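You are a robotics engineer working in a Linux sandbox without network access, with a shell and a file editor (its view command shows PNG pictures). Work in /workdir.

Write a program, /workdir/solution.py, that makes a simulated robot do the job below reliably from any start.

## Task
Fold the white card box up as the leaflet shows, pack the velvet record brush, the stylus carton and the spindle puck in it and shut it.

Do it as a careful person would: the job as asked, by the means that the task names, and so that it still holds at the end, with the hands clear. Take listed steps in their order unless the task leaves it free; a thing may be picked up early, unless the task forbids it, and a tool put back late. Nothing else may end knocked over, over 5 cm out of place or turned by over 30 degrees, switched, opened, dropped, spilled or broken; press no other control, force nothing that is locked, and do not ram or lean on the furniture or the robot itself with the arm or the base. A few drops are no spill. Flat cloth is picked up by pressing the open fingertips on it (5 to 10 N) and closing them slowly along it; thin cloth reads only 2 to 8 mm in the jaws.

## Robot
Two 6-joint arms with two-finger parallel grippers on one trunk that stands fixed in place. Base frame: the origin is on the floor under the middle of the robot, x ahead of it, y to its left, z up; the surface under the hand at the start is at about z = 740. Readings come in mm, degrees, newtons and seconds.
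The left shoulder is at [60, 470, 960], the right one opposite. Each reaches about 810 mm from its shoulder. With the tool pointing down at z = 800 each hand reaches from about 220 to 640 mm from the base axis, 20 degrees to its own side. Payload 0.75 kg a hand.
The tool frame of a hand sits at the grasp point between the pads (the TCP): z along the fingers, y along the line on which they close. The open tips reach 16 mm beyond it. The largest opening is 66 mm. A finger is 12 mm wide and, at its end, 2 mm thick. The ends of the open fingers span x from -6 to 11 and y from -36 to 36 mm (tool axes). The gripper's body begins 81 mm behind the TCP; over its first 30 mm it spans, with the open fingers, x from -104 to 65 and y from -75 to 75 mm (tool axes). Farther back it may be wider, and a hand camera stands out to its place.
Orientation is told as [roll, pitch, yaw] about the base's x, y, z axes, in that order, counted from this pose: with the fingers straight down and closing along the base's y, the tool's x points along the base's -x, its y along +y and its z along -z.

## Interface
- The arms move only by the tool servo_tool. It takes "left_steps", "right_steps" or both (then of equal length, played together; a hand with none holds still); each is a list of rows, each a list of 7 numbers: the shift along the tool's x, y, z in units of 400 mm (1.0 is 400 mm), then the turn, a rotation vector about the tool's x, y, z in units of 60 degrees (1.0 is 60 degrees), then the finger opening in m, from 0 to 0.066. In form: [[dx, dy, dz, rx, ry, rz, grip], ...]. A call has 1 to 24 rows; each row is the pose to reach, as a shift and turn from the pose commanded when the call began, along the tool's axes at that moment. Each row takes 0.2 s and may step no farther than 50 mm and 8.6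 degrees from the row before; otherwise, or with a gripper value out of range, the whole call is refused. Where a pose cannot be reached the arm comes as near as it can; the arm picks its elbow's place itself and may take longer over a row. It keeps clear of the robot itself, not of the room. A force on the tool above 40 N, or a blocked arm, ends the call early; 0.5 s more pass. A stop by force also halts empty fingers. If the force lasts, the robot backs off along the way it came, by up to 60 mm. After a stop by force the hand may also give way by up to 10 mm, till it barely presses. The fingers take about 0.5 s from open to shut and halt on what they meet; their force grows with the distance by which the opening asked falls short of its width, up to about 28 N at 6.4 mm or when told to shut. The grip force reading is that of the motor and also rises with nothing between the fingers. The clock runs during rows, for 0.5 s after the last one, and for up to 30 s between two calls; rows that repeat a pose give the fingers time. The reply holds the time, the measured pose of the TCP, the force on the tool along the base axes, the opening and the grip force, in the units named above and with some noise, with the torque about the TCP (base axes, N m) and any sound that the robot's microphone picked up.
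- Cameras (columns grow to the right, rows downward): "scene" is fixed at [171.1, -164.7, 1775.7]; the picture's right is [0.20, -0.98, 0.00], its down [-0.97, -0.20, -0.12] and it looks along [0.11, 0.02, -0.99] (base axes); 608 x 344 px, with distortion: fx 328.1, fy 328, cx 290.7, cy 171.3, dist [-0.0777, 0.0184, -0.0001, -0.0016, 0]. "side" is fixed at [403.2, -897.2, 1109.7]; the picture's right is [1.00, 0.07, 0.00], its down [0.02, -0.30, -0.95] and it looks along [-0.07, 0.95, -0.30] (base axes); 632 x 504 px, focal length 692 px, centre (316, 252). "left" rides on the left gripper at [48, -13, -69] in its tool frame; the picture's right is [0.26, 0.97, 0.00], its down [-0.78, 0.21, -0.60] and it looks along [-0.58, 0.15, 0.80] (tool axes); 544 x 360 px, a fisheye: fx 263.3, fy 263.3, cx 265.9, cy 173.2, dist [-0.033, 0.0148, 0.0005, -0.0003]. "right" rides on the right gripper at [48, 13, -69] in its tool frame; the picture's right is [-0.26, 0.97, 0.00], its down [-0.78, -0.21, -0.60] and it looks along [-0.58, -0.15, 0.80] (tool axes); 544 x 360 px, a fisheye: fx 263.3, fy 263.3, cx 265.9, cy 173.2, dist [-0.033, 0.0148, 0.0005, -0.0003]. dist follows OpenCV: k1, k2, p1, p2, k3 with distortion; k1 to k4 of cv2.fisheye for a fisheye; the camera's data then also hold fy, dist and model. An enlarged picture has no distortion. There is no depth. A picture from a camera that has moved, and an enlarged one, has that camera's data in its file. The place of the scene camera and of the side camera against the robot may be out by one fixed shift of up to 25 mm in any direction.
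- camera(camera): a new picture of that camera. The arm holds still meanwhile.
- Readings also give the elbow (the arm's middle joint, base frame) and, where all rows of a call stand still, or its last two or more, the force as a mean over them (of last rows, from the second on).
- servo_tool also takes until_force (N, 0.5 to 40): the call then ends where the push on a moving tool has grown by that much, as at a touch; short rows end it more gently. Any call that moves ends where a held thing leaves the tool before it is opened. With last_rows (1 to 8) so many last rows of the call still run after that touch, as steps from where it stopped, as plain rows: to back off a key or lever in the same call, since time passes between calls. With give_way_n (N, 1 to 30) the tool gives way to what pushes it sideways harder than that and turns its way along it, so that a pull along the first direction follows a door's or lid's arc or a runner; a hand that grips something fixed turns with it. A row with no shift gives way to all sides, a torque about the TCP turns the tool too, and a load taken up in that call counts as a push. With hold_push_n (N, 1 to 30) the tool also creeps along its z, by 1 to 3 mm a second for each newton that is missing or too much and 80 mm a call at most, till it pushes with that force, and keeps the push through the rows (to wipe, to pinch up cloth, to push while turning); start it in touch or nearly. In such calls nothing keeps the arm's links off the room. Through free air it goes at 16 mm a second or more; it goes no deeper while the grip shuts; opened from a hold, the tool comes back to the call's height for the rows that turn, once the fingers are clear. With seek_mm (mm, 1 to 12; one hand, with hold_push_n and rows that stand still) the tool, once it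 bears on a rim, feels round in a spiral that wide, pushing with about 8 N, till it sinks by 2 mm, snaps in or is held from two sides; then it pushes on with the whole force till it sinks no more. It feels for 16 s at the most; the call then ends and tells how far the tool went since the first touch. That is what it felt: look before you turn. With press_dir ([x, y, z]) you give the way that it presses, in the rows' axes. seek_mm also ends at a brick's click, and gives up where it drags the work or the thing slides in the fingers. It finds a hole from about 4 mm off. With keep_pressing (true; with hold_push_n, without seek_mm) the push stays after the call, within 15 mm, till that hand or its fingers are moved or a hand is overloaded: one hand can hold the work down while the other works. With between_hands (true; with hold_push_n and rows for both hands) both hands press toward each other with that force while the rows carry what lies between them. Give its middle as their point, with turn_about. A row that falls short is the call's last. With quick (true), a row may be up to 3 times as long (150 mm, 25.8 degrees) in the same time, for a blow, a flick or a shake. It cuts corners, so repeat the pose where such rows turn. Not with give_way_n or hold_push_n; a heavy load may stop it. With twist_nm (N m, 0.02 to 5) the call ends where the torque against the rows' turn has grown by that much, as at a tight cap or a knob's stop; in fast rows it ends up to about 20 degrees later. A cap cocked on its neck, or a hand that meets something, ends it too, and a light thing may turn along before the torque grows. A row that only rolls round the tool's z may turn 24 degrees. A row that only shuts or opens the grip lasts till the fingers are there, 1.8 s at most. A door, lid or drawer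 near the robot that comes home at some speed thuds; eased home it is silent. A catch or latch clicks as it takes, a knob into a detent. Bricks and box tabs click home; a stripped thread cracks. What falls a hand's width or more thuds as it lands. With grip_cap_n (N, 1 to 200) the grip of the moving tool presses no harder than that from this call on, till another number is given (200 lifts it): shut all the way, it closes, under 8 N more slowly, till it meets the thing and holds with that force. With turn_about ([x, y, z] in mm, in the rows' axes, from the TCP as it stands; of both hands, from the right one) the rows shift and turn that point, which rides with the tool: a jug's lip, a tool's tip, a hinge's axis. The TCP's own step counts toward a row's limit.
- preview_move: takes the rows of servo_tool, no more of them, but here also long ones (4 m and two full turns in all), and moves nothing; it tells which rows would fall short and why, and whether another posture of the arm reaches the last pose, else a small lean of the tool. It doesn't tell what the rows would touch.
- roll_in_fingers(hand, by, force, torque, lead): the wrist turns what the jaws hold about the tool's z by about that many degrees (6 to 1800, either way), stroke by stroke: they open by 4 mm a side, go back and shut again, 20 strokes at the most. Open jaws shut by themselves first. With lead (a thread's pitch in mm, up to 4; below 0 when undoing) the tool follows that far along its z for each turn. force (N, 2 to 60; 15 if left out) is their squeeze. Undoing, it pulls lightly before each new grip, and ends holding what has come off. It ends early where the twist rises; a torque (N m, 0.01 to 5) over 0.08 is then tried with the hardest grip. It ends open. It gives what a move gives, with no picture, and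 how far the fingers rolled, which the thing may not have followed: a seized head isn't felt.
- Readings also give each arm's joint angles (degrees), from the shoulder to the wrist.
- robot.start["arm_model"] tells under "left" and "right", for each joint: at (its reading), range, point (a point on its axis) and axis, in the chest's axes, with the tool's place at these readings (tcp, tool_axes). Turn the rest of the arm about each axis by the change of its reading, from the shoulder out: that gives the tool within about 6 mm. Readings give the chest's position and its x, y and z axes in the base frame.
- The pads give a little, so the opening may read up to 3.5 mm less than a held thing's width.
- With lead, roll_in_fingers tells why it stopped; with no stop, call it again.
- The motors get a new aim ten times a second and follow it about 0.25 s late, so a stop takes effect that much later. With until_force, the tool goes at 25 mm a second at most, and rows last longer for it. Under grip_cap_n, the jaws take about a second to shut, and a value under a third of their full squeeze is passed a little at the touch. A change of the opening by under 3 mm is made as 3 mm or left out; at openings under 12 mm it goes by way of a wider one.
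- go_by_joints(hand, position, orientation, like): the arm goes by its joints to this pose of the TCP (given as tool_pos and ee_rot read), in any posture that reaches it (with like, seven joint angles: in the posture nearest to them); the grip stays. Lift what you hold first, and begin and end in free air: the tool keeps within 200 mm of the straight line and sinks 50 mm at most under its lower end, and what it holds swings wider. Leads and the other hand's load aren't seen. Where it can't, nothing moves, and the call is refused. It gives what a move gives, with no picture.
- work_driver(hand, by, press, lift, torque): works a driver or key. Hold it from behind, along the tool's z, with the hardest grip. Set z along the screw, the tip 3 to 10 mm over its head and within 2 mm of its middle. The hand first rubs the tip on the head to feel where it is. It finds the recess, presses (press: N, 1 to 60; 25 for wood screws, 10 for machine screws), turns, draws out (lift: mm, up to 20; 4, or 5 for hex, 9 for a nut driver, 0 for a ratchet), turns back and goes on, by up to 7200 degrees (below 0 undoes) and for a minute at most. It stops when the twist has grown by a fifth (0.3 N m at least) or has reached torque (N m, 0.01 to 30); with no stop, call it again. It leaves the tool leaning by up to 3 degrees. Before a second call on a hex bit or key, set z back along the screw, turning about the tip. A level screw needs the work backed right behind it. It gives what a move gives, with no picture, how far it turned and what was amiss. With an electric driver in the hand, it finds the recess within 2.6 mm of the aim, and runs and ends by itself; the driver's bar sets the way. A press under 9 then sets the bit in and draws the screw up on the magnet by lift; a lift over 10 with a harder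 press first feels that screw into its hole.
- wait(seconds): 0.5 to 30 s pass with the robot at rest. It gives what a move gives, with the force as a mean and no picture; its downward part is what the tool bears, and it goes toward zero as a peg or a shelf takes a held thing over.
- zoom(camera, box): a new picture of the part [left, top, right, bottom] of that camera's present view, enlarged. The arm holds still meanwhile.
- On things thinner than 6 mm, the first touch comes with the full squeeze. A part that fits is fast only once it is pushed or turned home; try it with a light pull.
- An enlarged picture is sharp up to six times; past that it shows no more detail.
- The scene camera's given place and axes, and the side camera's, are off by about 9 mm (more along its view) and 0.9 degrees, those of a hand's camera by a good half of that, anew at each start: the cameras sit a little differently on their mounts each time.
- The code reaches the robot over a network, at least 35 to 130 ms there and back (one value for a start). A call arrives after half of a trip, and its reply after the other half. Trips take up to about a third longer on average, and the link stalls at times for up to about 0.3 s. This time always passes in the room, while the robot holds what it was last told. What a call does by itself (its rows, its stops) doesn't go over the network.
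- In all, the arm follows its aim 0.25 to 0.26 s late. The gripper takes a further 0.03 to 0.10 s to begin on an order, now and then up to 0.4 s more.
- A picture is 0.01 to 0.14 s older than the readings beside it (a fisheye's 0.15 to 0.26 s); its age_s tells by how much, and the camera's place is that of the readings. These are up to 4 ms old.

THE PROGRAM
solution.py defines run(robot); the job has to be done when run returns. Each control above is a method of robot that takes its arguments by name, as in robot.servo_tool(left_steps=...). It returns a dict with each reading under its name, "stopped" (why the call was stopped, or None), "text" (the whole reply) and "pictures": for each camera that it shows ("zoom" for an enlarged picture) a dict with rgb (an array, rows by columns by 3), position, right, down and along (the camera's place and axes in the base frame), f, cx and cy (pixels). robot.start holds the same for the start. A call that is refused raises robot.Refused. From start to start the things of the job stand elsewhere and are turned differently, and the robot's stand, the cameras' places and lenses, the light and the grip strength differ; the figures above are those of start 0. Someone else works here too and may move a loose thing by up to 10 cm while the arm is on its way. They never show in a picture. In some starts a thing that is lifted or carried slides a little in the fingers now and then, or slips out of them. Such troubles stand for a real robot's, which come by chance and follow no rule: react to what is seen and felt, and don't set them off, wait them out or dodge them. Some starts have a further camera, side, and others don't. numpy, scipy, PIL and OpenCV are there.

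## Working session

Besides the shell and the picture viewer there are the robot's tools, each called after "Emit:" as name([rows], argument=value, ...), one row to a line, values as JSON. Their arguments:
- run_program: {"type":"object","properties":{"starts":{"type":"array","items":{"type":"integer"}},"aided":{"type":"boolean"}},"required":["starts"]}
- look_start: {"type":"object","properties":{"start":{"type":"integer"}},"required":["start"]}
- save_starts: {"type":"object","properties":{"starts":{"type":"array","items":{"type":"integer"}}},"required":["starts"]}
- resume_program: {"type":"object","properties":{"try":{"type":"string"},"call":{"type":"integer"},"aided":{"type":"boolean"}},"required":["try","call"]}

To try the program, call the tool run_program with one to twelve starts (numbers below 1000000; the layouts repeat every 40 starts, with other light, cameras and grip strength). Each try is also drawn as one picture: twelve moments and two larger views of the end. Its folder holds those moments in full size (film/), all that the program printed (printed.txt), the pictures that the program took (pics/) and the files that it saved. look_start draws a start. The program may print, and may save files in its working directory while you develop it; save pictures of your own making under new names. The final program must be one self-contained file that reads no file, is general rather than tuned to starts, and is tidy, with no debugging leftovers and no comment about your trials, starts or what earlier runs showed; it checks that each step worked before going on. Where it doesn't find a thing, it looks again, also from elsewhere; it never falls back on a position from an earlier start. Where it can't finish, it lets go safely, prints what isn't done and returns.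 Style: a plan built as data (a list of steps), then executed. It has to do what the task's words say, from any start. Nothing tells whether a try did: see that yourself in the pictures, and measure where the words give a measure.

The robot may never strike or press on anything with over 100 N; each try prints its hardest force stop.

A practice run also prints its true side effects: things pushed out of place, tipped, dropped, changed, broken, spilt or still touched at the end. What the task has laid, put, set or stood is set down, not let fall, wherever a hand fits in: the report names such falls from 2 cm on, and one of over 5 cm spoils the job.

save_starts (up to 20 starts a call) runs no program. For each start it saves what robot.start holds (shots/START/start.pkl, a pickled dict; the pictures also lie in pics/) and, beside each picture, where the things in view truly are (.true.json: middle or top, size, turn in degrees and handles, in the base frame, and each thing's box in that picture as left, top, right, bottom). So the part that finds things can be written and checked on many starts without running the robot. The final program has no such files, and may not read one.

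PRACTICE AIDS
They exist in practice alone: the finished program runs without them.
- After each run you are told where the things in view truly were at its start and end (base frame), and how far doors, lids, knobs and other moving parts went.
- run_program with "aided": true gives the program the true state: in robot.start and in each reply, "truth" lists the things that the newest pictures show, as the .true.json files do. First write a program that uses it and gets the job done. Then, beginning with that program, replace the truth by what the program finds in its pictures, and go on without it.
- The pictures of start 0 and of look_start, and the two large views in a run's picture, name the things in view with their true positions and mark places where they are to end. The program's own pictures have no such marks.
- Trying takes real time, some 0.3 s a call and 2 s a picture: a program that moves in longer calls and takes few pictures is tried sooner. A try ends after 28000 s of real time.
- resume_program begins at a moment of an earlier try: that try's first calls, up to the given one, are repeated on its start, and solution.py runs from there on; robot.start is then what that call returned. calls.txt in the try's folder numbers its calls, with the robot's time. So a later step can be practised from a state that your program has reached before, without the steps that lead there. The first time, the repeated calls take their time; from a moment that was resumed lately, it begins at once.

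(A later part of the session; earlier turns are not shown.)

```bash
cd /workdir && cat src/g_items.py src/h_station.py; cat dev/t11.py
```

```text
# ---------------------------------------------------------------- carrying the things

def take_stock(job):
    """Chart the table and find what things the scene camera shows."""
    job.go_home()
    view = job.shoot("scene")
    if job.match([view], (), [[], FAR_OFF], (12, 7, 4, 3, 3)) and max(job.box.angle.values()) < 4:
        job.room = Room(view, job.box)
    for item in job.items:
        notice(job, item, view, (440, -170), 340)


def notice(job, item, view, middle, reach):
    """Take the place of an item from a view, if that shows it."""
    place = item.find(view, job.room, middle, reach)
    if place is None:
        return False
    item.level = CARD * (abs(job.box.frame.local(on_table(*place).origin)[:2]) < 80).all()
    if item.level:
        finer = item.find(view, job.room, place, 60, item.level)
        place = place if finer is None else finer
    if item.place is not None:
        place[2] = item.place[2] + wrap(place[2] - item.place[2], 180)
    item.place = place
    return True


def spot(job, item):
    """Find an item anywhere: with the scene camera, or else with the right hand's from several places."""
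    item.place = None
    take_stock(job)
    for x, y in [(420, -200), (330, -300), (520, -260), (330, -80), (520, -40), job.box.place[:2]]:
        views = (gaze("right", np.array([x, y, TABLE]), Rz(yaw) @ DOWN, 330) for yaw in (45, 0, 90, -45, 135))
        aim = next((aim for aim in views if job.possible("right", aim, 10)), None)
        if item.place is None and aim:
            job.travel("right", aim)
            notice(job, item, job.shoot("right"), (x, y), 200)
    if item.place is None:
        raise Trouble(f"the {item.name} is not seen")


@dataclass
class Grip:
    """How the right hand holds an item: turned against its length, rolled across the fingers, pitched along them."""
    item: Item
    turned: float
    roll: float
    pitch: float

    @property
    def width(self):
        return self.item.size[self.turned % 180 == 0] / cosd(self.roll)

    def aim(self, place, level, play=0.0, **rest):
        span = min(self.width + play, WIDE)
        point = np.array([*place[:2], TABLE + level + (3.5 if self.roll else 5) + span * abs(sind(self.roll)) / 2])
        return replace(fingertip(point, Rz(place[2] + self.turned) @ Rx(self.roll) @ Ry(self.pitch) @ DOWN, span), **rest)

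    def view(self, job, place, level):
        """A picture from where the hand, drawn back from this grip, has the item in full view."""
        aim = self.aim(place, level)
        job.hover("right", aim.moved(aim.axes @ [10, 0, -80]), 75)
        return job.shoot("right")

    def fits(self, job, place, level, play, obstacles):
        aim = self.aim(place, level, play)
        return job.possible("right", aim) and aim.gap(obstacles[obstacles[:, 2] > aim.point[2] - 1]) > 3

    def way(self, target, level, obstacles):
        """Aims that carry the item to above a target, no higher than what stands in the way asks for."""
        item = self.item
        places = np.linspace(item.place, target, int(apart(item.place, target) / 15) + 2)
        near = np.linalg.norm(places[:, None, :2] - obstacles[:, :2], axis=2) < np.hypot(*item.size[:2]) / 2 + 22
        heights = np.where(near, obstacles[:, 2] - TABLE, max(item.level, level)).max(1) + 10
        heights = np.maximum.accumulate([max(heights[i:] - 22 * np.arange(len(heights) - i)) for i in range(len(heights))])
        return [self.aim(place, height, grip=0) for place, height in zip(places, heights)]


def choose_grip(job, item, targets, level, upright):
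    """The most upright grip that takes the item from its place to one of the targets, with that target."""
    obstacles, symmetry = job.obstacles(item), 45 if item.round else 180
    turns = range(0, 360, 45 if item.round else 180 if upright or item.size[0] > 54 else 90)
    rolls = (0,) if upright or item.round else (0, 8, -8, 15, -15)
    grips = [Grip(item, *way) for way in product(turns, rolls, range(-40, 41, 8))]
    for grip in sorted(grips, key=lambda g: 3 * abs(g.roll) + abs(g.pitch) + g.width / 2):
        if not grip.fits(job, item.place, item.level, 20, obstacles):
            continue
        for x, y, yaw in targets:
            turning = sorted(wrap(yaw - item.place[2] + np.arange(0, 360, symmetry)), key=abs)
            for target in (np.array([x, y, item.place[2] + by]) for by in turning if abs(by) < 140):
                if grip.fits(job, target, level, 10, obstacles):
                    way = grip.way(target, level, obstacles)
                    if all(job.possible("right", aim, -4) for aim in way):
                        if abs(np.diff([job.arms["right"].solve(aim) for aim in way], axis=0)).max() < 30:
                            return grip, target
    raise Trouble(f"no grip takes the {item.name} to where it should go")


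def pick_up(job, item, targets, level, upright):
    """Close the right hand on an item that is to go to one of the targets. Returns the grip and the target."""
    arms, arm = job.arms, job.arms["right"]
    if item.place is None:
        spot(job, item)
    for _ in range(4):
        grip, target = choose_grip(job, item, targets, level, upright)
        before = item.place
        view = grip.view(job, item.place, item.level)
        if not (notice(job, item, view, before, 70) or notice(job, item, view, before, 170)):
            spot(job, item)
        if apart(before, item.place) < 12:
            break
    else:
        raise Trouble(f"the {item.name} does not stay where it was seen")
    aim = grip.aim(item.place, item.level, 20)
    job.travel("right", aim.moved(22 * Z))
    arms.settle("right")
    arms.move("right", aim, step=7)
    if arm.now(aim).point[2] > aim.point[2] + 5:
        raise Trouble(f"a finger has come down on the {item.name}")
    arms.move("right", grip.aim(item.place, item.level, grip=0), rest=8, grip_cap_n=item.squeeze)
    if not -6 < arm.opening - grip.width < 4:
        raise Trouble(f"the fingers have missed the {item.name}")
    return grip, target


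def set_down(job, grip, target, level):
    """Lower the held item on to its target, let it go and see where it has come to lie."""
    item, arms = grip.item, job.arms
    arms.move("right", grip.aim(target, level + 8, grip=0), step=15, carrying=True)
    arms.move("right", grip.aim(target, level - 1, grip=0), step=4)
    free = grip.aim(target, level, 10)
    arms.move("right", free, rest=2, grip_cap_n=200)
    item.place, item.level = target, level
    arms.move("right", arms["right"].lifted(free, TABLE + 80), step=15)
    if not notice(job, item, grip.view(job, target, level), target, 110):
        spot(job, item)


def move_item(job, item, targets, level=0.0):
    """Carry an item to the first of the targets that will do; those at a level above the table are in the box."""
    box = job.box
    grip, target = pick_up(job, item, targets, level, upright=level > 0)
    way = grip.way(target, level, job.obstacles(item))
    job.arms.move("right", *way, step=16, carrying=True)
    if level and not (job.match([job.shoot("left")], (), [NEAR_BY, FAR_OFF]) and apart(box.place, job.box.place) < 7):
        job.arms.move("right", *way[::-1], step=16, carrying=True)
        set_down(job, grip, item.place, item.level)
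        raise Trouble("the box has been moved")
    set_down(job, grip, target, level)


# ---------------------------------------------------------------- sliding the box to where the hands reach it

SIDE_STATION, MAIN_STATION = (408, 70, 3), (400, 2, 2)
STATIONS = np.array(list(product(range(340, 441, 4), range(-34, 111, 4), range(-9, 22, 3))), float)
FLAT_AREA = [(140, -139), (88, -197), (45, -275)]       # half widths and front ends, of the blank and the hand before it
WALLED_AREA = [(90, -100)]


def placed(places, points):
    """Where points given round a box at the origin lie for each of many places of the box."""
    c, s, (x, y, z) = cosd(places[:, 2:]), sind(places[:, 2:]), np.atleast_2d(points).T
    return np.dstack([places[:, :1] + c * x - s * y, places[:, 1:2] + s * x + c * y, z + 0 * c])


def work_gap(job, places, points):
    """How far points keep out of the area that the work needs, for the worst of some places of the box."""
    local = np.array([on_table(*place).local(points) for place in places])
    area = WALLED_AREA if job.locked else FLAT_AREA
    return np.min([np.maximum(abs(local[..., 0]) - half, front - local[..., 1]) for half, front in area], axis=(0, 1))


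def margins(job, steps, places):
    """How much room some steps have to spare with the box at each of the places."""
    box, room = job.box.moved((0, 0, 0)), job.room
    gaps = [room.leaflet_gap(placed(places, box.corners())).min(1) - 8,
            room.edge_gap(placed(places, box.frame(PANELS["floor"].corners))).min(1)]
    for hand, aim in (pose for step in steps for pose in step.poses(box)):
        gaps.append(job.leeway(hand, placed(places, aim.hull), placed(places, aim.wrist)[:, 0]))
    return np.min(gaps, axis=0)


def best_station(job, step):
    """The place for the box at which the step has most room, if it can be with the next ones too, and that room."""
    spare = margins(job, [step], STATIONS)
    good = np.flatnonzero(spare >= min(spare.max() - 2, 7))
    ahead = margins(job, [later for later in PLAN[PLAN.index(step):] if later.station == step.station], STATIONS[good])
    off = np.linalg.norm((STATIONS[good] - step.station) * [1, 1, 2], axis=1)
    best = good[(np.minimum(spare[good], 12) + np.clip(ahead, -5, 10) - 0.1 * off).argmax()]
    return STATIONS[best], spare[best]


def in_the_way(job, item, places):
    return not item.level and work_gap(job, places, item.outline()).min() < 12


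def park(job, item, places):
    """Set an item down within easy reach, clear of the box at all these places."""
    spots = np.array(list(product(range(270, 600, 15), range(-480, -120, 15), (0, 45, 90, 135))), float)
    spots = spots[np.linalg.norm(spots[:, :2] - SHOULDER["right"][:2], axis=1) < 570]
    foot, berth = (placed(spots, item.outline((0, 0, 0), room)) for room in ((0, 0), (8, 24)))
    gaps = [work_gap(job, places, foot).min(1) - 22, job.room.edge_gap(foot).min(1) - 12,
            job.room.leaflet_gap(berth).min(1) - 30]
    for another in job.items:
        if another is not item and another.place is not None:
            edges = another.outline(room=(4, 12))[::2, :2]
            gaps.append(np.linalg.norm(berth[:, ::2, None, :2] - edges, axis=3).min((1, 2)) - 8)
            gaps.append(np.linalg.norm(spots[:, :2] - another.place[:2], axis=1) - 70)
    spare = np.min(gaps, axis=0)
    cost = np.linalg.norm(spots[:, :2] - item.place[:2], axis=1) - 8 * np.minimum(spare, 15)
    move_item(job, item, [spots[i] for i in np.argsort(cost) if spare[i] > 0][:40])


def slide_contacts(job, hand, target):
    """Aims at which the shut fingers can press on flat card and stay on it while the box goes to the target."""
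    box, obstacles, found = job.box, job.obstacles(), []
    ends = [Box(place).frame for place in (box.place, target)]
    for name, y, wide in (("lid", 235, 55), ("lid", 175, 55), ("back wall", 108, 55), ("floor", 45, 45), ("floor", 0, 45),
                          ("floor", -45, 45), ("front wall", -108, 60), ("inner wall", -168, 60)):
        if box.panel(name).axes[2, 2] < cosd(5) or box.panel(name).origin[2] > TABLE + 5:
            continue
        for x in (0, -wide, wide):
            points = [end(x, y, CARD) for end in ends]
            for lean in (0, 10, -10, 20, -20, 30):
                aims = [fingertip(point, leaning(hand, points[0], lean) @ DOWN) for point in points]
                if (all(job.possible(hand, aim, 3) and job.room.edge_gap(aim.point) > 12 for aim in aims)
                        and aims[0].gap(obstacles[obstacles[:, 2] > TABLE + 8]) > 6):
                    found.append((abs(lean) + abs(x) / 10, aims))
                    break
    return found


def slide(job, target):
    """Press on the card with both hands and slide it to the target; with one alone it cannot be turned."""
    arms, start = job.arms, job.box.place
    contacts = {hand: slide_contacts(job, hand, target) for hand in HANDS}
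    choices = []
    for (cost, left), (more, right) in product(*contacts.values()):
        spread = left[0].point[1] - right[0].point[1]
        if spread > 100 and min(min(a.gap(b.hull), b.gap(a.hull)) for a, b in zip(left, right)) > 25:
            choices.append((cost + more - 0.15 * min(spread, 300), {"left": left[0], "right": right[0]}))
    if not choices:
        target = np.r_[start[:2] + unit(target[:2] - start[:2]) * min(np.linalg.norm(target[:2] - start[:2]), 80), start[2]]
        choices = [(cost, {hand: aims[0]}) for hand in HANDS for cost, aims in slide_contacts(job, hand, target)]
    if not choices:
        raise Trouble("no hand can slide the box")
    aims = min(choices, key=lambda choice: choice[0])[1]
    for hand in HANDS:
        if hand in aims:
            job.hover(hand, aims[hand], 110)
        else:
            job.travel(hand, HOME[hand])
    job.look(*aims)
    if apart(start, job.box.place) > 15:
        raise Trouble("the box has been moved")
    for hand, aim in aims.items():
        job.press(hand, aim, 14)
    frames = [on_table(*place) for place in np.linspace(job.box.place, target, int(apart(start, target) / 7) + 2)]
    paths = {}
    for hand in aims:
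        held = arms[hand].aim
        points = np.array([frame(frames[0].local(held.point)) for frame in frames])
        paths[hand] = [replace(held, point=point, push=held.push + 6 * unit(way))
                       for point, way in zip(points, np.gradient(points, axis=0))]
    arms.move_both(paths, 20, rest=2)
    short = {hand: (path[-1].point - arms[hand].now(path[-1]).point) * [1, 1, 0] for hand, path in paths.items()}
    if max(map(np.linalg.norm, short.values())) > 2.5:
        arms.move_both({hand: [path[-1].moved(np.clip(short[hand], -15, 15))] for hand, path in paths.items()}, 4, rest=2)
    job.tracker.expect("place", target, (8, 8, 3))
    job.let_go(*aims)
    for hand in aims:
        job.hover(hand, arms[hand].aim, 130)
    job.look(*aims)


def bring(job, step):
    """Slide the box, if need be, to where the step can be done, and clear away what lies in the way."""
    for _ in range(6):
        here = job.box.place
        spare = margins(job, [step], here[None])[0] if apart(here, step.station) < 90 else -np.inf
        target, best = (here, spare) if spare >= 0 else best_station(job, step)
        stays = spare >= min(0, best - 4)
        places = [here] if stays else np.linspace(here, target, 6)
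        blocking = [item for item in job.items if item.place is not None and in_the_way(job, item, places)]
        if blocking:
            job.travel("left", HOME["left"])
            park(job, blocking[0], [*places, MAIN_STATION])
        elif stays:
            return
        else:
            slide(job, target)
    raise Trouble("the box does not get to where the hands reach it")


class MakeRoom(Step):
    """Set aside what lies where the blank is to be folded, or where the hand could not take it upright later."""

    title = "make room for folding"

    def places(self, job):
        stations = [best_station(job, next(step for step in PLAN if step.station == station))[0]
                    for station in (SIDE_STATION, MAIN_STATION)]
        return [*np.linspace(job.box.place, stations[0], 6), *stations]

    def awkward(self, job):
        places = self.places(job)
        for item in job.items:
            reach = np.linalg.norm(item.place[:2] - SHOULDER["right"][:2])
            if in_the_way(job, item, places) or reach > 585 or item.place[0] < 262:
                yield item

    def done(self, job):
        return all(item.place is not None for item in job.items) and not any(self.awkward(job))

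    def do(self, job):
        take_stock(job)
        for item in job.items:
            if item.place is None:
                spot(job, item)
        for item in sorted(self.awkward(job), key=lambda item: item.place[1]):
            park(job, item, self.places(job))
exec(open('dev/t10.py').read().split("if __name__")[0])
class Stop(Exception): pass
def fake_move(job,item,targets,level=0.0):
    try:
        g,t=choose_grip(job,item,targets,level,level>0); print('   ',item.name.split()[-1],item.place.round(),f'd={np.linalg.norm(item.place[:2]-SHOULDER["right"][:2]):.0f}',(g.turned,g.roll,g.pitch),'->',t.round()); item.place=t
    except Trouble as e: print('    FAIL',item.name,item.place,len(targets))
move_item=fake_move
for s in map(int,sys.argv[1:] or range(20)):
    job,L=mkjob(s); print(s,job.box.place.round(),'near',job.room.near,'right',job.room.right)
    for it in job.items: t=L[it.name]; it.place=np.array([*t['centre'][:2],t['yaw']],float)
    m=MakeRoom()
    for it in sorted(m.awkward(job),key=lambda i:i.place[1]): park(job,it,m.places(job))
```

```bash
cd /workdir && cat src/i_fold.py
```

```text
# ---------------------------------------------------------------- folding with one hand

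SET_SHARE = 0.63                    # how much of a further bend a crease keeps
PRESS = 20.0


def rim_in_hand(length, angle, inset, roll):
    """Where a panel's rim lies from the inner finger's end: across the jaws and up along them."""
    rim = np.array([length * cosd(angle) + inset, length * sind(angle) - CARD / 2])
    return rim @ [cosd(roll), sind(roll)], rim @ [-sind(roll), cosd(roll)]


def span_at(length, angle, inset, roll):
    """The span at which the outer finger holds a panel at this angle."""
    if angle - roll > 90:
        return (CARD / 2 * (1 + cosd(angle)) + inset * sind(angle)) / sind(angle - roll)
    across, up = rim_in_hand(length, angle, inset, roll)
    return across + CARD / 2 * sind(angle - roll) - 0.07 * max(up, 0)


@dataclass
class Pinch(Step):
    """Fold a panel up stroke by stroke, far beyond the angle at which it is to rest.

    The inner finger holds the card down beside the crease. The outer one sticks to the panel's rim
    and takes it along while the hand rolls over the inner finger's end.
    """
    name: str
    rest: float                     # the least angle at which it is to rest
    bend: float                     # how far a stroke bends it at the most
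    squeeze: float = None           # how far a last squeeze bends it, where the strokes are not enough
    deep: float = 44.0              # how far from the crease the inner finger stands for that
    flip: int = 1
    along: float = 0.0
    station: tuple = MAIN_STATION
    hand = "left"
    inset = 40.0

    @property
    def title(self):
        return f"fold the {self.name}"

    @property
    def length(self):
        return PANELS[self.name].length

    @property
    def ranges(self):
        return [{self.name: (0, 104)}] + [{ear: (-44, 8)} for ear in carried_by(self.name)[1:]]

    def angle(self, box):
        return max(box.angle[self.name], 0)

    def aim(self, crease, inset, z, roll, span, **rest):
        axes = crease.axes @ Ry(-roll) @ Rz(-90 * self.flip) @ DOWN
        return Aim(crease(-inset, self.along, z), axes, span, -self.flip, **rest)

    def poses(self, box):
        crease = box.crease(self.name)
        stages = [(4, 1.5, -2.7, WIDE), (4, 60, 0, WIDE), (4, 1.5, 30, WIDE)] + [(self.deep, 1.5, 45, 16)] * (self.bend > 90)
        return [(self.hand, self.aim(crease, *stage)) for stage in stages]

    def done(self, job):
        return self.angle(job.box) >= job.enough(self.name, self.rest)

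    def do(self, job):
        hand, more = self.hand, 0.0
        for _ in range(9):
            bring(job, self)
            job.watch(other(hand))
            job.approach(hand, self.aim(job.box.crease(self.name), min(self.inset, 20), 0, 0, WIDE), other(hand))
            squeezing, last = self.squeeze and self.angle(job.box) > 68, False
            try:
                if squeezing:
                    last = self.press_over(job, min(self.squeeze + more, self.squeeze + 6))
                else:
                    last = self.stroke(job, self.bend + more) and not self.squeeze
            except Trouble as trouble:
                print(f"A stroke on the {self.name} broke off: {trouble}")
            job.bends[self.name] += last
            for _ in range(3):
                with suppress(Trouble):
                    self.come_off(job)
                    break
            job.hover(hand, job.arms[hand].aim)
            job.look(*HANDS, ranges=self.ranges[:None if squeezing else 1])
            if self.done(job):
                return
            more += last * min((self.rest + 2 - self.angle(job.box)) / SET_SHARE, 8)

    def set_on(self, job, deepest, roll):
        """Set the open hand astride the panel and press. Returns the crease as the hand has found it, and the inset."""
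        angle, crease = self.angle(job.box), Box(job.box.place).crease(self.name)
        inset = min(WIDE - self.length * cosd(angle) - CARD / 2 * sind(angle) - 4.3, deepest)
        job.press(self.hand, self.aim(crease, inset, CARD / 2, roll, WIDE), PRESS)
        u, along, z = crease.local(job.arms[self.hand].aim.point)
        return crease.child((0, along - self.along, z), np.eye(3)), -u

    def come_off(self, job):
        """Open the fingers and bring them upright before they rise: rolled, even open ones hold the card's corner."""
        arm = job.arms[self.hand]
        level = self.aim(Box(job.box.place).crease(self.name), 0, 0, 0, WIDE)
        held = replace(arm.aim.seen_as(level), span=arm.opening, grip=None, push=0.4 * np.array(arm.aim.push))
        opening = [replace(held, span=span) for span in np.arange(held.span, WIDE + 6, 6).clip(0, WIDE)]
        eased = replace(opening[-1], push=np.zeros(3))
        upright = replace(level, point=np.r_[held.point[:2], TABLE + CARD + 8])
        job.arms.move(self.hand, *opening, eased, eased.toward(upright, 0.15).moved(3 * Z), upright)
        arm.bias[:] = 0

    def stroke(self, job, goal):
        """Returns whether the stroke was to reach the goal."""
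        arms, hand, length, start = job.arms, self.hand, self.length, self.angle(job.box)
        first, last, cap, short = (-2.7, 30, 10, 8) if start < 8 else (0, 45, 7, 5)
        crease, inset = self.set_on(job, self.inset, first)
        push, up = crease.axes @ [-2, 0, -PRESS], rim_in_hand(length, start, inset, first)[1]
        path = []
        for roll in np.linspace(first, last, int((last - first) / 2.9) + 1):
            angle = roll + np.degrees(np.arcsin(min((up + inset * sind(roll) + CARD / 2 * cosd(roll)) / length, 0.9999)))
            span = span_at(length, angle, inset, roll)
            path.append(self.aim(crease, inset, 1.2 * sind(roll), roll, span, grip=span - short,
                                 push=push - 0.7 * cap * sind(roll) * Z))
            if angle > goal:
                break
        arms.move(hand, path[0], rest=3, grip_cap_n=cap)
        arms.move(hand, *path[1:], rest=0)
        if inset > 19 and goal > max(angle, 125) and span > span_at(length, goal - 6, inset, roll):
            spans = np.linspace(span, span_at(length, goal, inset, roll), int(span / 5) + 2)[1:]
            arms.move(hand, *(self.aim(crease, inset, 1.2 * sind(roll), roll, s, grip=s - 4, push=push) for s in spans),
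                      rest=13, grip_cap_n=16)
            angle = goal
        return angle >= goal

    def press_over(self, job, goal):
        """Lean the outer finger on the upright panel and squeeze it down."""
        arms, hand = job.arms, self.hand
        crease, inset = self.set_on(job, self.deep, 0)

        def rolled(span, inward=2, **rest):
            return self.aim(crease, inset, 1.2 * sind(45), 45, span, push=crease.axes @ [-inward, 0, -PRESS], **rest)

        half_way, end = (span_at(self.length, angle, inset, 45) for angle in (136, goal))
        arms.move(hand, rolled(WIDE), swing=4)
        arms.move(hand, *map(rolled, np.linspace(WIDE, half_way, 8)[1:]), rest=2)
        spans = end + 2 + (half_way - end - 2) * 0.75 ** np.arange(1, 12)
        arms.move(hand, *(rolled(span, 3, grip=end) for span in spans), grip_cap_n=20)
        arms.wait(9)
        return True


@dataclass
class Curl(Pinch):
    """Bend the front wall's far end up a little, so that a finger gets under it."""
    hand = "right"
    inset = 3.5
    ranges = [{"wall top": (0, 15), "inner wall": (0, 18)}]

    def angle(self, box):
        return max(box.angle["wall top"] + box.angle["inner wall"], 0)


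# ---------------------------------------------------------------- folding with both hands

def hold_down(job, hand, where, force=16.0, flat=True):
    """Keep the box still with a fingertip at the aim that where(box) gives."""
    job.approach(hand, where(job.box), other(hand), height=120)
    job.press(hand, where(job.box), force, flat)


@dataclass
class Ear(Step):
    """Turn an ear in while the other hand holds the card down: first swept round, then squeezed against its side."""
    name: str
    rest: float                     # the least angle at which it is to rest
    bend: float
    station = MAIN_STATION

    def __post_init__(self):
        self.title, self.ranges = f"turn the {self.name} in", [{self.name: (-44, 104)}]
        self.sx, self.sy = np.sign(PANELS[self.name].crease)
        self.hand = "left" if self.sy > 0 else "right"

    def holder(self, box):
        y, heading = (-115, 80) if self.sy > 0 else (45, -80)
        return fingertip(box.frame(0, y, CARD), box.frame.axes @ Rz(heading) @ Ry(-22) @ DOWN)

    def aim(self, box, angle, finger, radius=38.0, span=WIDE, squeezing=False):
        """The inner (1) or the outer finger (-1) on the ear's outside; squeezing, the outer one backs the side wall."""
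        x, y = 87 - radius * sind(angle) + 1.5 * cosd(angle), 78.2 + radius * cosd(angle) + 1.5 * sind(angle)
        axes = box.frame.axes @ Rx(-20 * self.sy) @ Rz(90 * self.sy) @ DOWN
        return Aim(box.frame(self.sx * x, self.sy * y, 11), axes, span - x * squeezing, finger * self.sx * self.sy, 1)

    def poses(self, box):
        aims = [self.aim(box, -53, -1, 50), self.aim(box, 95, -1), self.aim(box, 20, 1, 42), self.aim(box, 125, 1),
                self.aim(box, self.bend, 1, span=88.5, squeezing=True)]
        return [(self.hand, aim) for aim in aims] + [(other(self.hand), self.holder(box))]

    def done(self, job):
        return job.box.angle[self.name] >= job.enough(self.name, self.rest)

    def do(self, job):
        hand, bend = self.hand, self.bend
        job.watch(hand)
        hold_down(job, other(hand), self.holder)
        job.approach(hand, self.aim(job.box, 0, -1))
        for _ in range(5):
            start = job.box.angle[self.name]
            squeezed = start > 35
            if squeezed:
                self.squeeze(job, bend)
            else:
                self.sweep(job)
            job.bends[self.name] += squeezed
            job.hover(hand, job.arms[hand].aim)
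            job.look(hand, ranges=[{self.name: (start - 8, 104)}])
            if self.done(job):
                break
            bend = min(bend + squeezed * (self.rest + 3 - job.box.angle[self.name]) / SET_SHARE, 170)
        job.let_go(other(hand))

    def sweep(self, job):
        box, start = job.box, min(job.box.angle[self.name], 0)
        job.travel(self.hand, self.aim(box, start - 22, -1, 50))
        job.arms.move(self.hand, *(self.aim(box, angle, -1) for angle in np.linspace(start, 95, 7)), step=8)
        job.arms.move(self.hand, *(self.aim(box, angle, -1) for angle in (70, 45, 22)), step=12)

    def squeeze(self, job, bend):
        arms, hand, box, start = job.arms, self.hand, job.box, job.box.angle[self.name]

        def between(angle, side):
            return self.aim(box, angle, 1, span=side, squeezing=True)

        job.travel(hand, self.aim(box, start - 27, 1, 42))
        arms.settle(hand)
        arms.move(hand, *(self.aim(box, angle, 1) for angle in np.linspace(start, 125, 5)), step=8)
        arms.move(hand, *(between(125, side) for side in np.linspace(114, 90, 4)))
        arms.move(hand, *(between(angle, 88.5) for angle in np.linspace(125, bend, 6)[1:]), step=4, rest=10, grip_cap_n=14)
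        arms.move(hand, *(between(angle, 90) for angle in (145, 130, 115, 100)),
                  self.aim(box, 85, 1), self.aim(box, 66, 1), step=10, grip_cap_n=200)


class FrontWall(Step):
    """Raise the front wall, roll its far end over the ears and squeeze it home until the tabs click."""

    title = "roll the front wall over the ears"
    station = MAIN_STATION
    ranges = [{"front wall": (0, 93), "wall top": (0, 90)}, {"inner wall": (0, 105), "wall top": (0, 90)}]
    HOME = {"front wall": 89.5, "wall top": 80, "inner wall": 99.5,
            **dict.fromkeys(("right side", "left side", "right front ear", "left front ear"), 89.5)}
    RISE = [(30, 32, 28), (50, 40, 18), (70, 45, 8), (84, 48, 0)]       # wall, curl of its end, lean of the finger
    ROLL = [(-52, 84, 56, 50), (-46, 74, 56, 65), (-42, 64, 56, 80), (-41, 54, 56, 95),
            (-42, 44, 52, 110), (-46, 33, 42, 125), (-51, 24, 34, 140)]  # inner finger's y and z, span, curl

    @staticmethod
    def holder(box):
        return fingertip(box.frame(0, 40, CARD), box.frame.axes @ Rx(-32) @ DOWN)

    @staticmethod
    def shovel(box, wall, curl, lean):
        """The shut fingers behind the wall's curled end, 10 mm past its rim."""
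        end, face = box.folded({"front wall": wall, "wall top": 0.3 * curl, "inner wall": 0.7 * curl}).panel("inner wall"), 115 - lean
        if wall + curl < face:
            point = end(52, 0, -CARD / 2) + box.frame.axes @ [0, 10 * cosd(face) - 1.3, -10 * sind(face)]
        else:
            point = end(42, 0, -CARD / 2) - 1.3 * box.frame.axes[:, 1]
        return Aim(np.maximum(point, [-np.inf, -np.inf, TABLE + 3]), box.frame.axes @ Rx(lean) @ DOWN, finger=1)

    @staticmethod
    def astride(box, y, z, span, lean=0, finger=1, **rest):
        return Aim(box.frame(0, y, z), box.frame.axes @ Rx(lean) @ DOWN, span, finger, **rest)

    def poses(self, box):
        aims = [self.shovel(box, 0, 10, 40).moved(-25 * Y), self.astride(box, -41, 54, 56), self.astride(box, -62, 14, 21, -6)]
        return [("right", aim) for aim in aims] + [("left", self.holder(box))]

    def done(self, job):
        angle = job.box.angle
        return angle["front wall"] > 83 and angle["wall top"] + angle["inner wall"] > 168

    def do(self, job):
        job.watch("right")
        hold_down(job, "left", self.holder)
        job.look("right")
        if job.box.angle["wall top"] + job.box.angle["inner wall"] < 40:
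            self.lift(job)
            self.roll_over(job, self.ROLL)
        else:
            self.push_up(job)
            self.roll_over(job, self.ROLL[-2:])
        job.let_go("left")
        if job.arms.heard.count("click") < 2:
            raise Trouble("the tabs have not clicked home")
        for name, angle in self.HOME.items():
            job.tracker.expect(name, angle, 0.2)
        job.locked.update(self.HOME)
        job.watch(*HANDS)
        job.look(*HANDS)

    def lift(self, job):
        arms, box = job.arms, job.box
        curl = box.angle["wall top"] + box.angle["inner wall"]
        under = self.shovel(box, box.angle["front wall"], curl, 40)
        job.travel("right", under.moved(box.frame.axes @ [0, -12, 3]))
        arms.settle("right")
        rise = [(3, curl + 12, 40), (15, curl + 17, 35), *self.RISE]
        arms.move("right", under, *(self.shovel(box, *stage) for stage in rise), step=6)
        y, z = box.frame.local(arms["right"].aim.point)[1:]
        arms.move("right", *(self.astride(box, y, z, span) for span in np.linspace(0, 56, 10)[1:]))

    def push_up(self, job):
        """Raise a wall whose end is bent well over: the outer finger behind it, the inner one above that end."""
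        box, start = job.box, job.box.angle["front wall"]

        def behind(wall, lean=40, span=WIDE):
            y, z = box.frame.local(box.folded({"front wall": wall}).panel("front wall")(42, 0, -3.5))[1:]
            return self.astride(box, y, z, span, lean, -1)

        first = behind(min(start, 80)).moved(box.frame.axes @ [0, -10, 0])
        job.travel("right", first.moved(-50 * first.axes[:, 2]))
        job.arms.move("right", first, *map(behind, np.linspace(min(start, 80), 89, 5)), step=7)
        job.arms.move("right", *(behind(89, *stage) for stage in ((35, 56), (28, 51), (15, 46), (4, 45))), step=4, swing=3)

    def roll_over(self, job, stages):
        arms, box = job.arms, job.box
        arms.move("right", *(self.astride(box, y, z, span, push=box.frame.axes @ [0, 3 * cosd(curl) * (curl < 120), -3 * sind(curl)])
                             for y, z, span, curl in stages), step=4)
        arms.move("right", self.astride(box, -56, 17, 28, -2), self.astride(box, -62, 14, 21, -6), step=4)
        arms.heard = ""
        arms.move("right", self.astride(box, -83.3, 15, 17, -6, -1, grip=0), rest=3, grip_cap_n=200)
        for lean in (6, -6) * 3:
            if arms.heard.count("click") < 2:
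                arms.move("right", self.astride(box, -83.3, 15, arms["right"].opening, lean, -1, grip=0), swing=3, rest=2)
        arms.move("right", self.astride(box, -90, 15, 30, 0, -1), rest=3)
        arms.move("right", arms["right"].aim.moved(80 * Z))
```

```bash
cd /workdir && cat src/j_lid.py src/k_plan.py dev/go.py
```

```text
# ---------------------------------------------------------------- the back wall and the lid

LID_RANGES = [{"back wall": (0, 93), "lid": (0, 99)}]
LID_OPEN, LID_DOWN = [{"back wall": (24, 60), "lid": (6, 57)}], [{"back wall": (78, 93), "lid": (66, 99)}]


def hook(box):
    """The right hand hooked over the front wall's top, where it keeps the box from sliding or tipping."""
    return Aim(box.frame(0, -76, WALL_TOP), box.frame.axes @ Rx(48) @ DOWN, 14, 1)


def unhook(job):
    axes = job.box.frame.axes
    job.let_go("right", shifts=(axes @ [0, -10, 8], axes @ [0, -55, 20]))


def lid_point(box, wall, lid, radius, x=0.0):
    """Where a finger's end lies on the lid's outside, at some radius from its crease."""
    return box.folded({"back wall": wall, "lid": lid}).panel("lid")(radius, -x, -CARD / 2) + 1.2 * box.frame.axes[:, 1]


def behind_lid(box, wall, lid, radius, lean=48, span=0.0):
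    """The left hand behind the lid: under its far end as long as that lies flatter than the finger's back."""
    face, length = 115 - lean, PANELS["lid"].length
    point = lid_point(box, wall, lid, radius)
    if wall + lid < face:
        point = lid_point(box, wall, lid, length) - (length - radius) * box.frame.axes @ [0, cosd(face), sind(face)]
    return Aim(np.maximum(point, [-np.inf, -np.inf, TABLE + 4]), box.frame.axes @ Rx(-lean) @ DOWN, span, -1)


class BackWall(Step):
    """Bend the back wall and the lid up from behind. Let go, they sink half way back and leave the box open."""

    title = "fold the back wall and the lid up"
    station = MAIN_STATION
    ranges = LID_RANGES
    RISE = [(6, 24, 129), (13, 32, 130), (20, 42, 132), (26, 52, 135), (24, 54, 70)]    # wall, lid, finger's radius
    PUSH = [(wall, max(68 - wall, 0), -6) for wall in (8, 18, 30, 42, 55, 68, 82, 98)]

    def poses(self, box):
        aims = [behind_lid(box, 0, 0, 154).moved(45 * Y), behind_lid(box, *self.PUSH[-1])]
        return [("left", aim) for aim in aims] + [("right", hook(box))] + Shut().poses(box)

    def done(self, job):
        return job.box.angle["back wall"] > 28

    def do(self, job):
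        arms = job.arms
        job.watch("left")
        hold_down(job, "right", hook, 12, flat=False)
        job.look("left")
        if job.box.angle["back wall"] + job.box.angle["lid"] < 9:
            self.lift_end(job)
            job.watch("left")
            job.look("left", ranges=[{"back wall": (0, 9), "lid": (0, 27)}])
        box = job.box
        back = box.frame.axes[:, 1]
        under = behind_lid(box, box.angle["back wall"], box.angle["lid"], 127)
        job.travel("left", under.moved(30 * back))
        rise = [stage for stage in self.RISE if sum(stage[:2]) > min(box.angle["back wall"] + box.angle["lid"], 75)]
        push = [behind_lid(box, *stage) for stage in self.PUSH]
        arms.move("left", under, *(behind_lid(box, *stage) for stage in rise), push[0].moved(9 * back), step=12)
        arms.move("left", *push, step=6, rest=10)
        arms.move("left", *push[:2:-1], push[3].moved(110 * back + 10 * Z), step=12)
        unhook(job)
        job.watch(*HANDS)
        job.look(*HANDS, ranges=LID_OPEN)

    @staticmethod
    def lift_end(job):
        arms, box = job.arms, job.box
        back, under = box.frame.axes[:, 1], behind_lid(box, 0, 0, 154)
        job.travel("left", under.moved(45 * back))
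        arms.settle("left")
        arms.move("left", under.moved(2 * back), step=6)
        arms.move("left", *(behind_lid(box, 0, lid, 154) for lid in (5, 10, 20, 30, 42)), behind_lid(box, 6, 48, 154), step=8)
        arms.move("left", *(behind_lid(box, 0, lid, 154) for lid in (42, 30, 20)),
                  behind_lid(box, 0, 20, 154).moved(25 * back), step=10)


@dataclass
class Pack(Step):
    index: int
    station = MAIN_STATION

    @property
    def title(self):
        return f"pack the {make_items()[self.index].name}"

    def poses(self, box):
        return Shut().poses(box)

    def done(self, job):
        item = job.items[self.index]
        return item.place is not None and self.clearance(job, item.place) > 1

    def clearance(self, job, place):
        """How far the item, at a place, keeps inside the walls and the flap's way, and off what has been packed."""
        item = job.items[self.index]
        inside = ([85, 72] - abs(job.box.frame.local(item.outline(place))[:, :2])).min()
        return min([inside] + [item.gap(packed, place) for packed in job.items[:self.index]])

    def do(self, job):
        item = job.items[self.index]
        job.watch(*HANDS)
        job.look(*HANDS)
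        box = job.box
        shifts = sorted(product(range(-18, 19, 6), (0, -4, 4, 12, 24, 48, 72)), key=np.linalg.norm)
        targets = [(*box.frame(*np.add(item.berth[:2], shift), 0)[:2], box.place[2] + item.berth[2]) for shift in shifts]
        move_item(job, item, [target for target in targets if self.clearance(job, target) > 6], CARD)


class Shut(Step):
    """The left hand brings the lid over, the right one bends the flap in behind the front wall."""

    title = "shut the lid"
    station = MAIN_STATION
    ranges = LID_RANGES
    TUCK = [(22, 70, 2), (22, 85, 3), (22, 100, 3.5), (21, 112, 4), (17, 110, 4), (13.5, 106, 4)]   # gape, flap, push

    @staticmethod
    def on_flap(box, gape, flap, push=0.0):
        point = box.folded({"back wall": 90, "lid": 90 - gape, "flap": flap}).panel("flap")(30, 0, -CARD / 2)
        axes = box.frame.axes
        return Aim(point - 1.2 * axes[:, 1], axes @ Rx(35) @ DOWN, finger=1,
                   push=push * axes @ [0, sind(flap - gape), -cosd(flap - gape)])

    @staticmethod
    def flush(box):
        """One finger on the front wall's top, the other on the lid."""
        return Aim(box.frame(0, -78, WALL_TOP), box.frame.axes @ DOWN, 20, -1)

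    @staticmethod
    def gape(box):
        return 180 - box.angle["back wall"] - box.angle["lid"]

    def poses(self, box):
        left = [behind_lid(box, wall, lid, 48, 42, 60) for wall, lid in ((41, 28), (90, 63))]
        right = [hook(box), self.on_flap(box, 22, 55), self.flush(box), Aim(box.frame(0, 0, 70), DOWN, 30)]
        return [("left", aim) for aim in left] + [("right", aim) for aim in right]

    def done(self, job):
        return self.gape(job.box) < 5 and job.box.angle["back wall"] > 82

    def do(self, job):
        job.watch(*HANDS)
        job.look(*HANDS)
        if self.gape(job.box) > 14:
            self.bring_over(job)
            self.tuck(job)
            job.watch(*HANDS)
            job.look(*HANDS, ranges=LID_DOWN)
        if 2.5 < self.gape(job.box) <= 14:
            job.press("right", self.flush(job.box), 10, flat=False)
            job.let_go("right")
            job.watch("right")
            job.look(*HANDS, ranges=LID_DOWN)

    @staticmethod
    def bring_over(job):
        arms = job.arms
        hold_down(job, "right", hook, 12, flat=False)
        job.look("left")
        box = job.box

        def behind(wall, lid, radius=48):
            return replace(behind_lid(box, wall, lid, radius, 42, 60), point=lid_point(box, wall, lid, radius))

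        touch = behind(box.angle["back wall"], box.angle["lid"], 30)
        job.travel("left", touch.moved(box.frame.axes @ [0, 110, 10]))
        arms.move("left", touch, step=12)
        stages = [(wall, max(lid, box.angle["lid"] + 5), radius)
                  for wall, lid, radius in ((60, 28, 31), (75, 32, 33), (89, 40, 36), (90, 48, 43), (90, 55, 48))]
        arms.move("left", *(behind(*stage) for stage in stages), step=6)
        unhook(job)
        arms.move("left", behind(90, 63), step=4)
        job.tracker.expect("back wall", 89, 3)
        job.tracker.expect("lid", 63, 5)
        job.watch("right")
        job.look("right", ranges=[{"lid": (45, 80)}, {"flap": (35, 75)}])

    def tuck(self, job):
        arms, box = job.arms, job.box
        tip = arms["left"].now(arms["left"].aim).point
        radius, x = box.panel("lid").local(tip)[0] + 1, box.frame.local(tip)[0]
        y, z = box.frame.local(lid_point(box, 90, 69, radius))[1:]
        span = np.hypot(83.3 - y, z - 42)

        def on_lid(gape, ahead=0.0, down=2.0, play=0.0):
            """One finger on the lid, the other behind the back wall."""
            point = lid_point(box, 90, 90 - gape, radius, x)
            lean = np.degrees(np.arccos(min((83.3 + play - box.frame.local(point)[1]) / span, 1)))
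            return Aim(point, box.frame.axes @ Rx(-lean) @ DOWN, span, -1, push=box.frame.axes @ [0, -ahead, -down])

        arms.move("left", on_lid(21), step=3, swing=2)
        job.look("right", ranges=[{"lid": (55, 82)}])
        box = job.box
        back = box.frame.axes[:, 1]
        touch = self.on_flap(box, self.gape(box), box.angle["flap"])
        job.travel("right", touch.moved(-25 * back + 5 * Z))
        arms.settle("right")
        arms.move("right", touch, step=5)
        for gape, flap, push in self.TUCK:
            arms.move_both({"left": [on_lid(gape, push, 2 + 0.6 * push)], "right": [self.on_flap(box, gape, flap, push)]}, 4, rest=2)
        off = self.on_flap(box, *self.TUCK[-1][:2]).moved(-14 * back + 2 * Z)
        arms.move_both({"left": [on_lid(12, 1, 5)], "right": [off]}, 4, rest=2)
        arms.move("right", off.moved(-30 * back + 30 * Z))
        for gape, down in ((8, 6), (6, 6)):
            arms.move("left", on_lid(gape, 1, down, 1.5), step=4, swing=2)
        arms.move("left", arms["left"].aim.moved(6 * Z + 2 * back, push=np.zeros(3)), step=2)
        arms.move("left", arms["left"].aim.moved(60 * Z + 30 * back), step=10)


# ---------------------------------------------------------------- the plan

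PLAN = [
    Survey(),
    Calibrate("left"),
    Calibrate("right"),
    MakeRoom(),
    Pinch("right side", rest=86, bend=138, squeeze=158, along=45, station=SIDE_STATION),
    Pinch("left side", rest=86, bend=138, squeeze=158, flip=-1, along=-58, station=SIDE_STATION),
    Ear("right front ear", rest=82, bend=158),
    Ear("left front ear", rest=82, bend=158),
    Ear("right back ear", rest=91, bend=167),
    Ear("left back ear", rest=91, bend=167),
    Curl("inner wall", rest=6, bend=60, flip=-1, along=-5),
    FrontWall(),
    Pinch("right wing", rest=86, bend=165, squeeze=163, deep=31),
    Pinch("left wing", rest=86, bend=165, squeeze=163, deep=31, flip=-1),
    Pinch("flap", rest=50, bend=103),
    BackWall(),
    Pack(0),
    Pack(1),
    Pack(2),
    Shut(),
]
TRIES = 6


def carry_out(job, step):
    """Try a step until it is seen to be done. After a try that fails, let go and find the box again."""
    for attempt in range(TRIES):
        try:
            if attempt:
                job.recover()
                if len(job.calibrated) == len(HANDS):
                    job.look_again(step.ranges)
            if not step.done(job):
                if step.station:
                    bring(job, step)
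                step.do(job)
            if step.done(job):
                return True
        except (Trouble, job.robot.Refused) as trouble:
            print(f"While trying to {step.title}: {trouble}")
    return False


def run(robot):
    job = Job(robot)
    job.recover()
    for number, step in enumerate(PLAN):
        if not carry_out(job, step):
            print("Not done: " + "; ".join(later.title for later in PLAN[number:]) + ".")
            break
    else:
        print("The box is folded, packed and shut.")
    with suppress(Trouble, robot.Refused):
        job.recover()
        job.go_home()
import traceback
def run(robot):
    job=start(robot); first=G.get('first',0)
    try:
        if STATE is None: job.recover()
        elif STALE:
            job.arms.take(robot.start); job.robot.n=STALE
            for m in job.arms.arm.values(): m.aim=m.now(); m.halted(); m.rebase()
            job.recover(); job.look_again(PLAN[job.next].ranges)
        for i,step in enumerate(PLAN):
            if i<getattr(job,'next',0): continue
            if i>LAST: break
            print(f'#### {i} {step.title} call {job.robot.n} t={G["t"]}')
            ok=carry_out(job,step)
            if not ok: print('#### FAILED',i); break
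            job.next=i+1; checkpoint(job,str(i))
        else:
            job.recover(); job.go_home(); job.arms.wait(5); job.shoot('scene'); print('#### ALL DONE',news(),TRUTH)
    except Exception: print(traceback.format_exc()[-1500:])
    finally: dump()
```

```bash
cd /workdir && cat dev/t10.py && python3 dev/t11.py 2>&1 | tail -80
```

```text
exec(open('dev/off.py').read()); sys.path.insert(0,'dev'); from lay import layout
def mkjob(s):
    class R: start=pickle.load(open(f'shots/{s}/start.pkl','rb'))
    job=Job(R); T=job.tracker; v=View('scene',R.start['pictures']['scene']); L=layout(s); b=L['white card box']
    T.expect('place',[*b['centre'][:2],b['yaw']],(1,1,.5)); T.fit([v],(20,12,7,4,3,3)); T.aim_view(v); job.room=Room(v,T.box); job.room.near=min(job.room.near,295); job.room.right=min(job.room.right,-355)
    return job,L
if __name__=='__main__':
  for s in range(20):
    job,L=mkjob(s); o=f"{s} lf{L.get('box leaflet',{}).get('centre')}"
    for i,st in enumerate(PLAN):
        if i in(4,5,6,7,8,9,11,12,13,14,15):
            p,m=best_station(job,st); o+=f" {i}:{int(p[0])},{int(p[1])},{int(p[2])}={m:.0f}"
            if i>5 and abs(p-last).max()<1: o=o[:o.rindex(' ')]+f' ={m:.0f}'
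            last=p
    print(o)
0 [299. -28.   4.] near 204.0 right -468.0
    carton [ 414. -326.  -95.] d=382 (0, 0, 0) -> [ 420. -360.    0.]
    puck [ 236. -306. -141.] d=241 (315, 0, -16) -> [ 270. -360. -180.]
1 [450. 249.  34.] near 231.0 right -357.0
    puck [ 405. -223.  -91.] d=424 (0, 0, 0) -> [ 510. -270.  -90.]
    brush [ 427.  -64. -132.] d=547 (180, 0, 0) -> [ 300. -285.  -90.]
    carton [568. -51. -41.] d=659 (90, 0, -24) -> [ 555. -195.  -90.]
2 [474. 157.  -9.] near 295 right -355
    carton [ 426. -140.   38.] d=493 (0, 0, 0) -> [ 510. -270.   90.]
    brush [ 285.  -23. -102.] d=500 (0, 0, 0) -> [ 555. -210. -135.]
3 [373. 128.  -5.] near 295 right -355
    carton [ 514. -223.  130.] d=517 (0, 0, 0) -> [ 555. -240.   90.]
    puck [ 343. -191. -122.] d=397 (0, 0, 0) -> [ 510. -315. -135.]
    FAIL velvet record brush [ 611. -111.   70.] 0
4 [373.  34. -31.] near 201.0 right -504.0
    puck [ 348. -243.  -25.] d=367 (0, 0, 0) -> [ 405. -345.  -45.]
5 [405.  69. -21.] near 234.0 right -438.0
    carton [ 493. -256.  -10.] d=483 (0, 0, 0) -> [ 510. -270.  -90.]
    puck [ 437. -193.  -76.] d=468 (0, 0, 0) -> [ 435. -345.  -90.]
    FAIL velvet record brush [603. -36. 124.] 40
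6 [373. 138.  21.] near 295 right -355
    brush [ 451. -194.   78.] d=479 (0, 0, 0) -> [ 555. -240.   45.]
    carton [ 275. -112.   50.] d=418 (0, 0, 0) -> [ 495. -300.   90.]
    FAIL spindle puck [217.  30. 154.] 4
7 [316. 110.  12.] near 207.0 right -355
    carton [ 337. -185.  -73.] d=397 (0, 0, 0) -> [ 300. -270.  -90.]
    brush [ 561. -133.  -33.] d=604 (180, 0, 16) -> [ 555. -255.  -90.]
8 [343.  69.   3.] near 201.0 right -453.0
    carton [ 437. -241.   93.] d=441 (0, 0, 0) -> [ 525. -255.   90.]
    puck [ 465. -150.   19.] d=516 (0, 0, 0) -> [ 540. -165.    0.]
9 [270.  11.  -1.] near 204.0 right -501.0
    brush [ 241. -269.  113.] d=270 (180, -15, 0) -> [ 270. -345.   90.]
    carton [ 418. -183.  -77.] d=459 (0, 0, 0) -> [ 510. -270.  -90.]
10 [359. -11.  42.] near 207.0 right -504.0
    brush [ 295. -237.   29.] d=331 (0, 0, 0) -> [ 285. -270.  -45.]
11 [419. 193.  18.] near 295 right -355
    carton [ 443. -251. -100.] d=441 (0, 0, 0) -> [ 510. -270.  -90.]
    brush [ 451. -108.  -24.] d=533 (0, 0, 0) -> [ 555. -210.   45.]
    puck [327. -74. -29.] d=478 (0, 0, 0) -> [ 585. -300.  -45.]
12 [309. 153. -18.] near 207.0 right -355
    carton [ 310. -146.  -72.] d=409 (0, 0, 0) -> [ 285. -255.    0.]
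    puck [459. -60.   5.] d=572 (0, 0, 0) -> [ 555. -210.    0.]
    brush [485.   9.  16.] d=640 (0, 0, -24) -> [ 540. -300.    0.]
13 [264. 130. -29.] near 204.0 right -399.0
    brush [ 351. -274.   14.] d=351 (0, 0, 0) -> [ 300. -285.   90.]
    carton [ 291. -150.   78.] d=395 (0, 0, 0) -> [ 390. -330.    0.]
    puck [ 468.  -55. -162.] d=582 (0, 0, 0) -> [ 555. -195. -180.]
14 [478. 121. -16.] near 282.0 right -355
    puck [ 391. -295. -156.] d=374 (45, 0, 0) -> [ 510. -300. -135.]
    brush [ 591. -186.  -13.] d=602 (0, 0, -8) -> [ 570. -225.   45.]
    carton [ 346. -117.   26.] d=454 (0, 0, 0) -> [ 315. -255.   90.]
15 [410. 167. -19.] near 295 right -355
    brush [ 597. -169.  117.] d=616 (0, -8, 0) -> [ 570. -225.   45.]
    carton [402. -95. -61.] d=508 (0, 0, 0) -> [ 495. -270.  -90.]
    puck [516. -56.   7.] d=616 (0, 0, -16) -> [ 585. -315.    0.]
16 [343. 198.  35.] near 295 right -355
    carton [ 531. -200.   46.] d=543 (0, 0, 0) -> [ 555. -210.   90.]
    brush [474. -53. -70.] d=588 (0, 0, 0) -> [ 540. -300.    0.]
    FAIL spindle puck [236. -46. 121.] 0
17 [339. 106.  -7.] near 195.0 right -453.0
    brush [ 490. -305.  158.] d=461 (0, 0, 0) -> [ 510. -300.   90.]
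    puck [ 228. -286.   19.] d=249 (135, 0, -24) -> [ 270. -285.    0.]
    carton [ 272. -148. -107.] d=386 (90, 0, 8) -> [ 345. -345. -180.]
18 [325. 135.  30.] near 207.0 right -355
    brush [ 458. -178. -114.] d=494 (0, 0, 0) -> [ 540. -225.  -90.]
    puck [ 260. -153. -174.] d=375 (0, 0, -16) -> [ 270. -255. -180.]
    carton [475. -79. -38.] d=570 (0, 0, 0) -> [ 495. -285.    0.]
19 [303.  38.  -5.] near 207.0 right -384.0
    brush [ 336. -278.   55.] d=336 (0, 0, 0) -> [ 300. -315.  -45.]
    puck [ 436. -215.  -76.] d=454 (0, 0, 0) -> [ 510. -270.  -90.]
    carton [ 619. -214.  -76.] d=615 (90, 0, -16) -> [ 585. -315.  -45.]
```

```bash
cd /workdir && cat dev/lay.py; cat dev/mont.py | head -40; ls runs | tail -20; ls shots/3 shots/3/pics
```

```text
import json,glob,numpy as np
def layout(s):
    T={}
    for f in glob.glob(f'shots/{s}/pics/*.true.json'):
        for t in json.load(open(f))['things']: T[t['name']]=t
    return T
if __name__=='__main__':
  for s in range(20):
    T=layout(s); b=T['white card box']; l=T.get('box leaflet')
    o=f"{s:2d} box {b['centre'][:2]} {b['yaw']:4.0f} "
    if l:
        a=np.radians(l['yaw']); u=np.array([np.cos(a),np.sin(a)]); v=np.array([-u[1],u[0]]); v*=np.sign(v[0]); c=np.array(l['centre'][:2])
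        o+=f"leaf foot {(c-v*l['size'][1]/2+u*210).round()} {(c-v*l['size'][1]/2-u*210).round()} "
    o+=' '.join(str([int(x) for x in T[n]['centre'][:2]]) for n in('velvet record brush','stylus carton','spindle puck') if n in T)
    print(o,[n for n in T if 'white' not in n and n not in('velvet record brush','stylus carton','spindle puck','box leaflet')])
import cv2,numpy as np,glob,sys
def mont(fs,cols=3,w=520,out='pics/a.png',gam=.8):
    I=[]
    for f in fs:
        i=cv2.imread(f); i=cv2.resize(i,(w,int(i.shape[0]*w/i.shape[1])),interpolation=cv2.INTER_AREA); i=(255*(i/255.)**gam).astype(np.uint8)
        cv2.putText(i,f.split('/')[-1][:-4],(4,14),0,.5,(0,255,255),1); I.append(i)
    H=max(i.shape[0] for i in I); I=[cv2.copyMakeBorder(i,0,H-i.shape[0],0,0,0) for i in I]
    while len(I)%cols: I.append(I[0]*0)
    cv2.imwrite(out,np.vstack([np.hstack(I[k:k+cols]) for k in range(0,len(I),cols)]))
if __name__=='__main__':
    d=sorted(glob.glob('runs/'+sys.argv[1]+'*'))[-1] if sys.argv[1]!='last' else sorted(glob.glob('runs/*'))[-1]
    fs=[f for f in sorted(glob.glob(d+'/'+sys.argv[2]+'.png')) if '/000_' not in f]
    if len(sys.argv)>3: fs=eval('fs['+sys.argv[3]+']') if ':' in sys.argv[3] else [fs[int(k)] for k in sys.argv[3].split(',')]
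    cols=int(sys.argv[4]) if len(sys.argv)>4 else 3
    mont(fs,min(cols,len(fs)),int(sys.argv[5]) if len(sys.argv)>5 else 480); print(d,len(fs))
def plot(panels,out='pics/a.png',W=330,H=300):
    """panels: list of (title,[(x,y),...])"""
    I=[]; cols=[(0,0,255),(0,150,0),(255,0,0),(0,150,200),(200,0,200),(100,100,100)]
    for t,S in panels:
        im=np.full((H,W,3),255,np.uint8); X=np.concatenate([s[0] for s in S]); Y=np.concatenate([s[1] for s in S])
        x0,x1,y0,y1=X.min(),X.max()+1e-9,Y.min(),Y.max()+1e-9
        f=lambda x,y:(int(15+(x-x0)/(x1-x0)*(W-30)),int(H-15-(y-y0)/(y1-y0)*(H-45)))
        cv2.line(im,f(0,y0),f(0,y1),(200,200,200)); cv2.line(im,f(x0,0),f(x1,0),(200,200,200))
        for k,(x,y) in enumerate(S):
            P=[f(a,b) for a,b in zip(x,y)]; cv2.polylines(im,[np.array(P)],False,cols[k%6],1,cv2.LINE_AA)
            for p in P: cv2.circle(im,p,2,cols[k%6],-1)
        cv2.putText(im,f'{t} x {x0:.1f}..{x1:.1f} y {y0:.1f}..{y1:.1f}',(4,14),0,.45,(0,0,0),1); I.append(im)
    cv2.imwrite(out,np.hstack(I))
057_start1
057_start8
058_start8
059_start8
060_start8
061_start8
062_start1
062_start3
062_start6
063_start0
063_start2
063_start3
063_start4
063_start5
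063_start7
064_start7
065_start7
066_start7
067_start7
068_start7
shots/3:
pics
start.pkl

shots/3/pics:
000_left.json
000_left.png
000_left.true.json
000_right.json
000_right.png
000_right.true.json
000_scene.json
000_scene.png
000_scene.true.json
000_side.json
000_side.png
000_side.true.json
```

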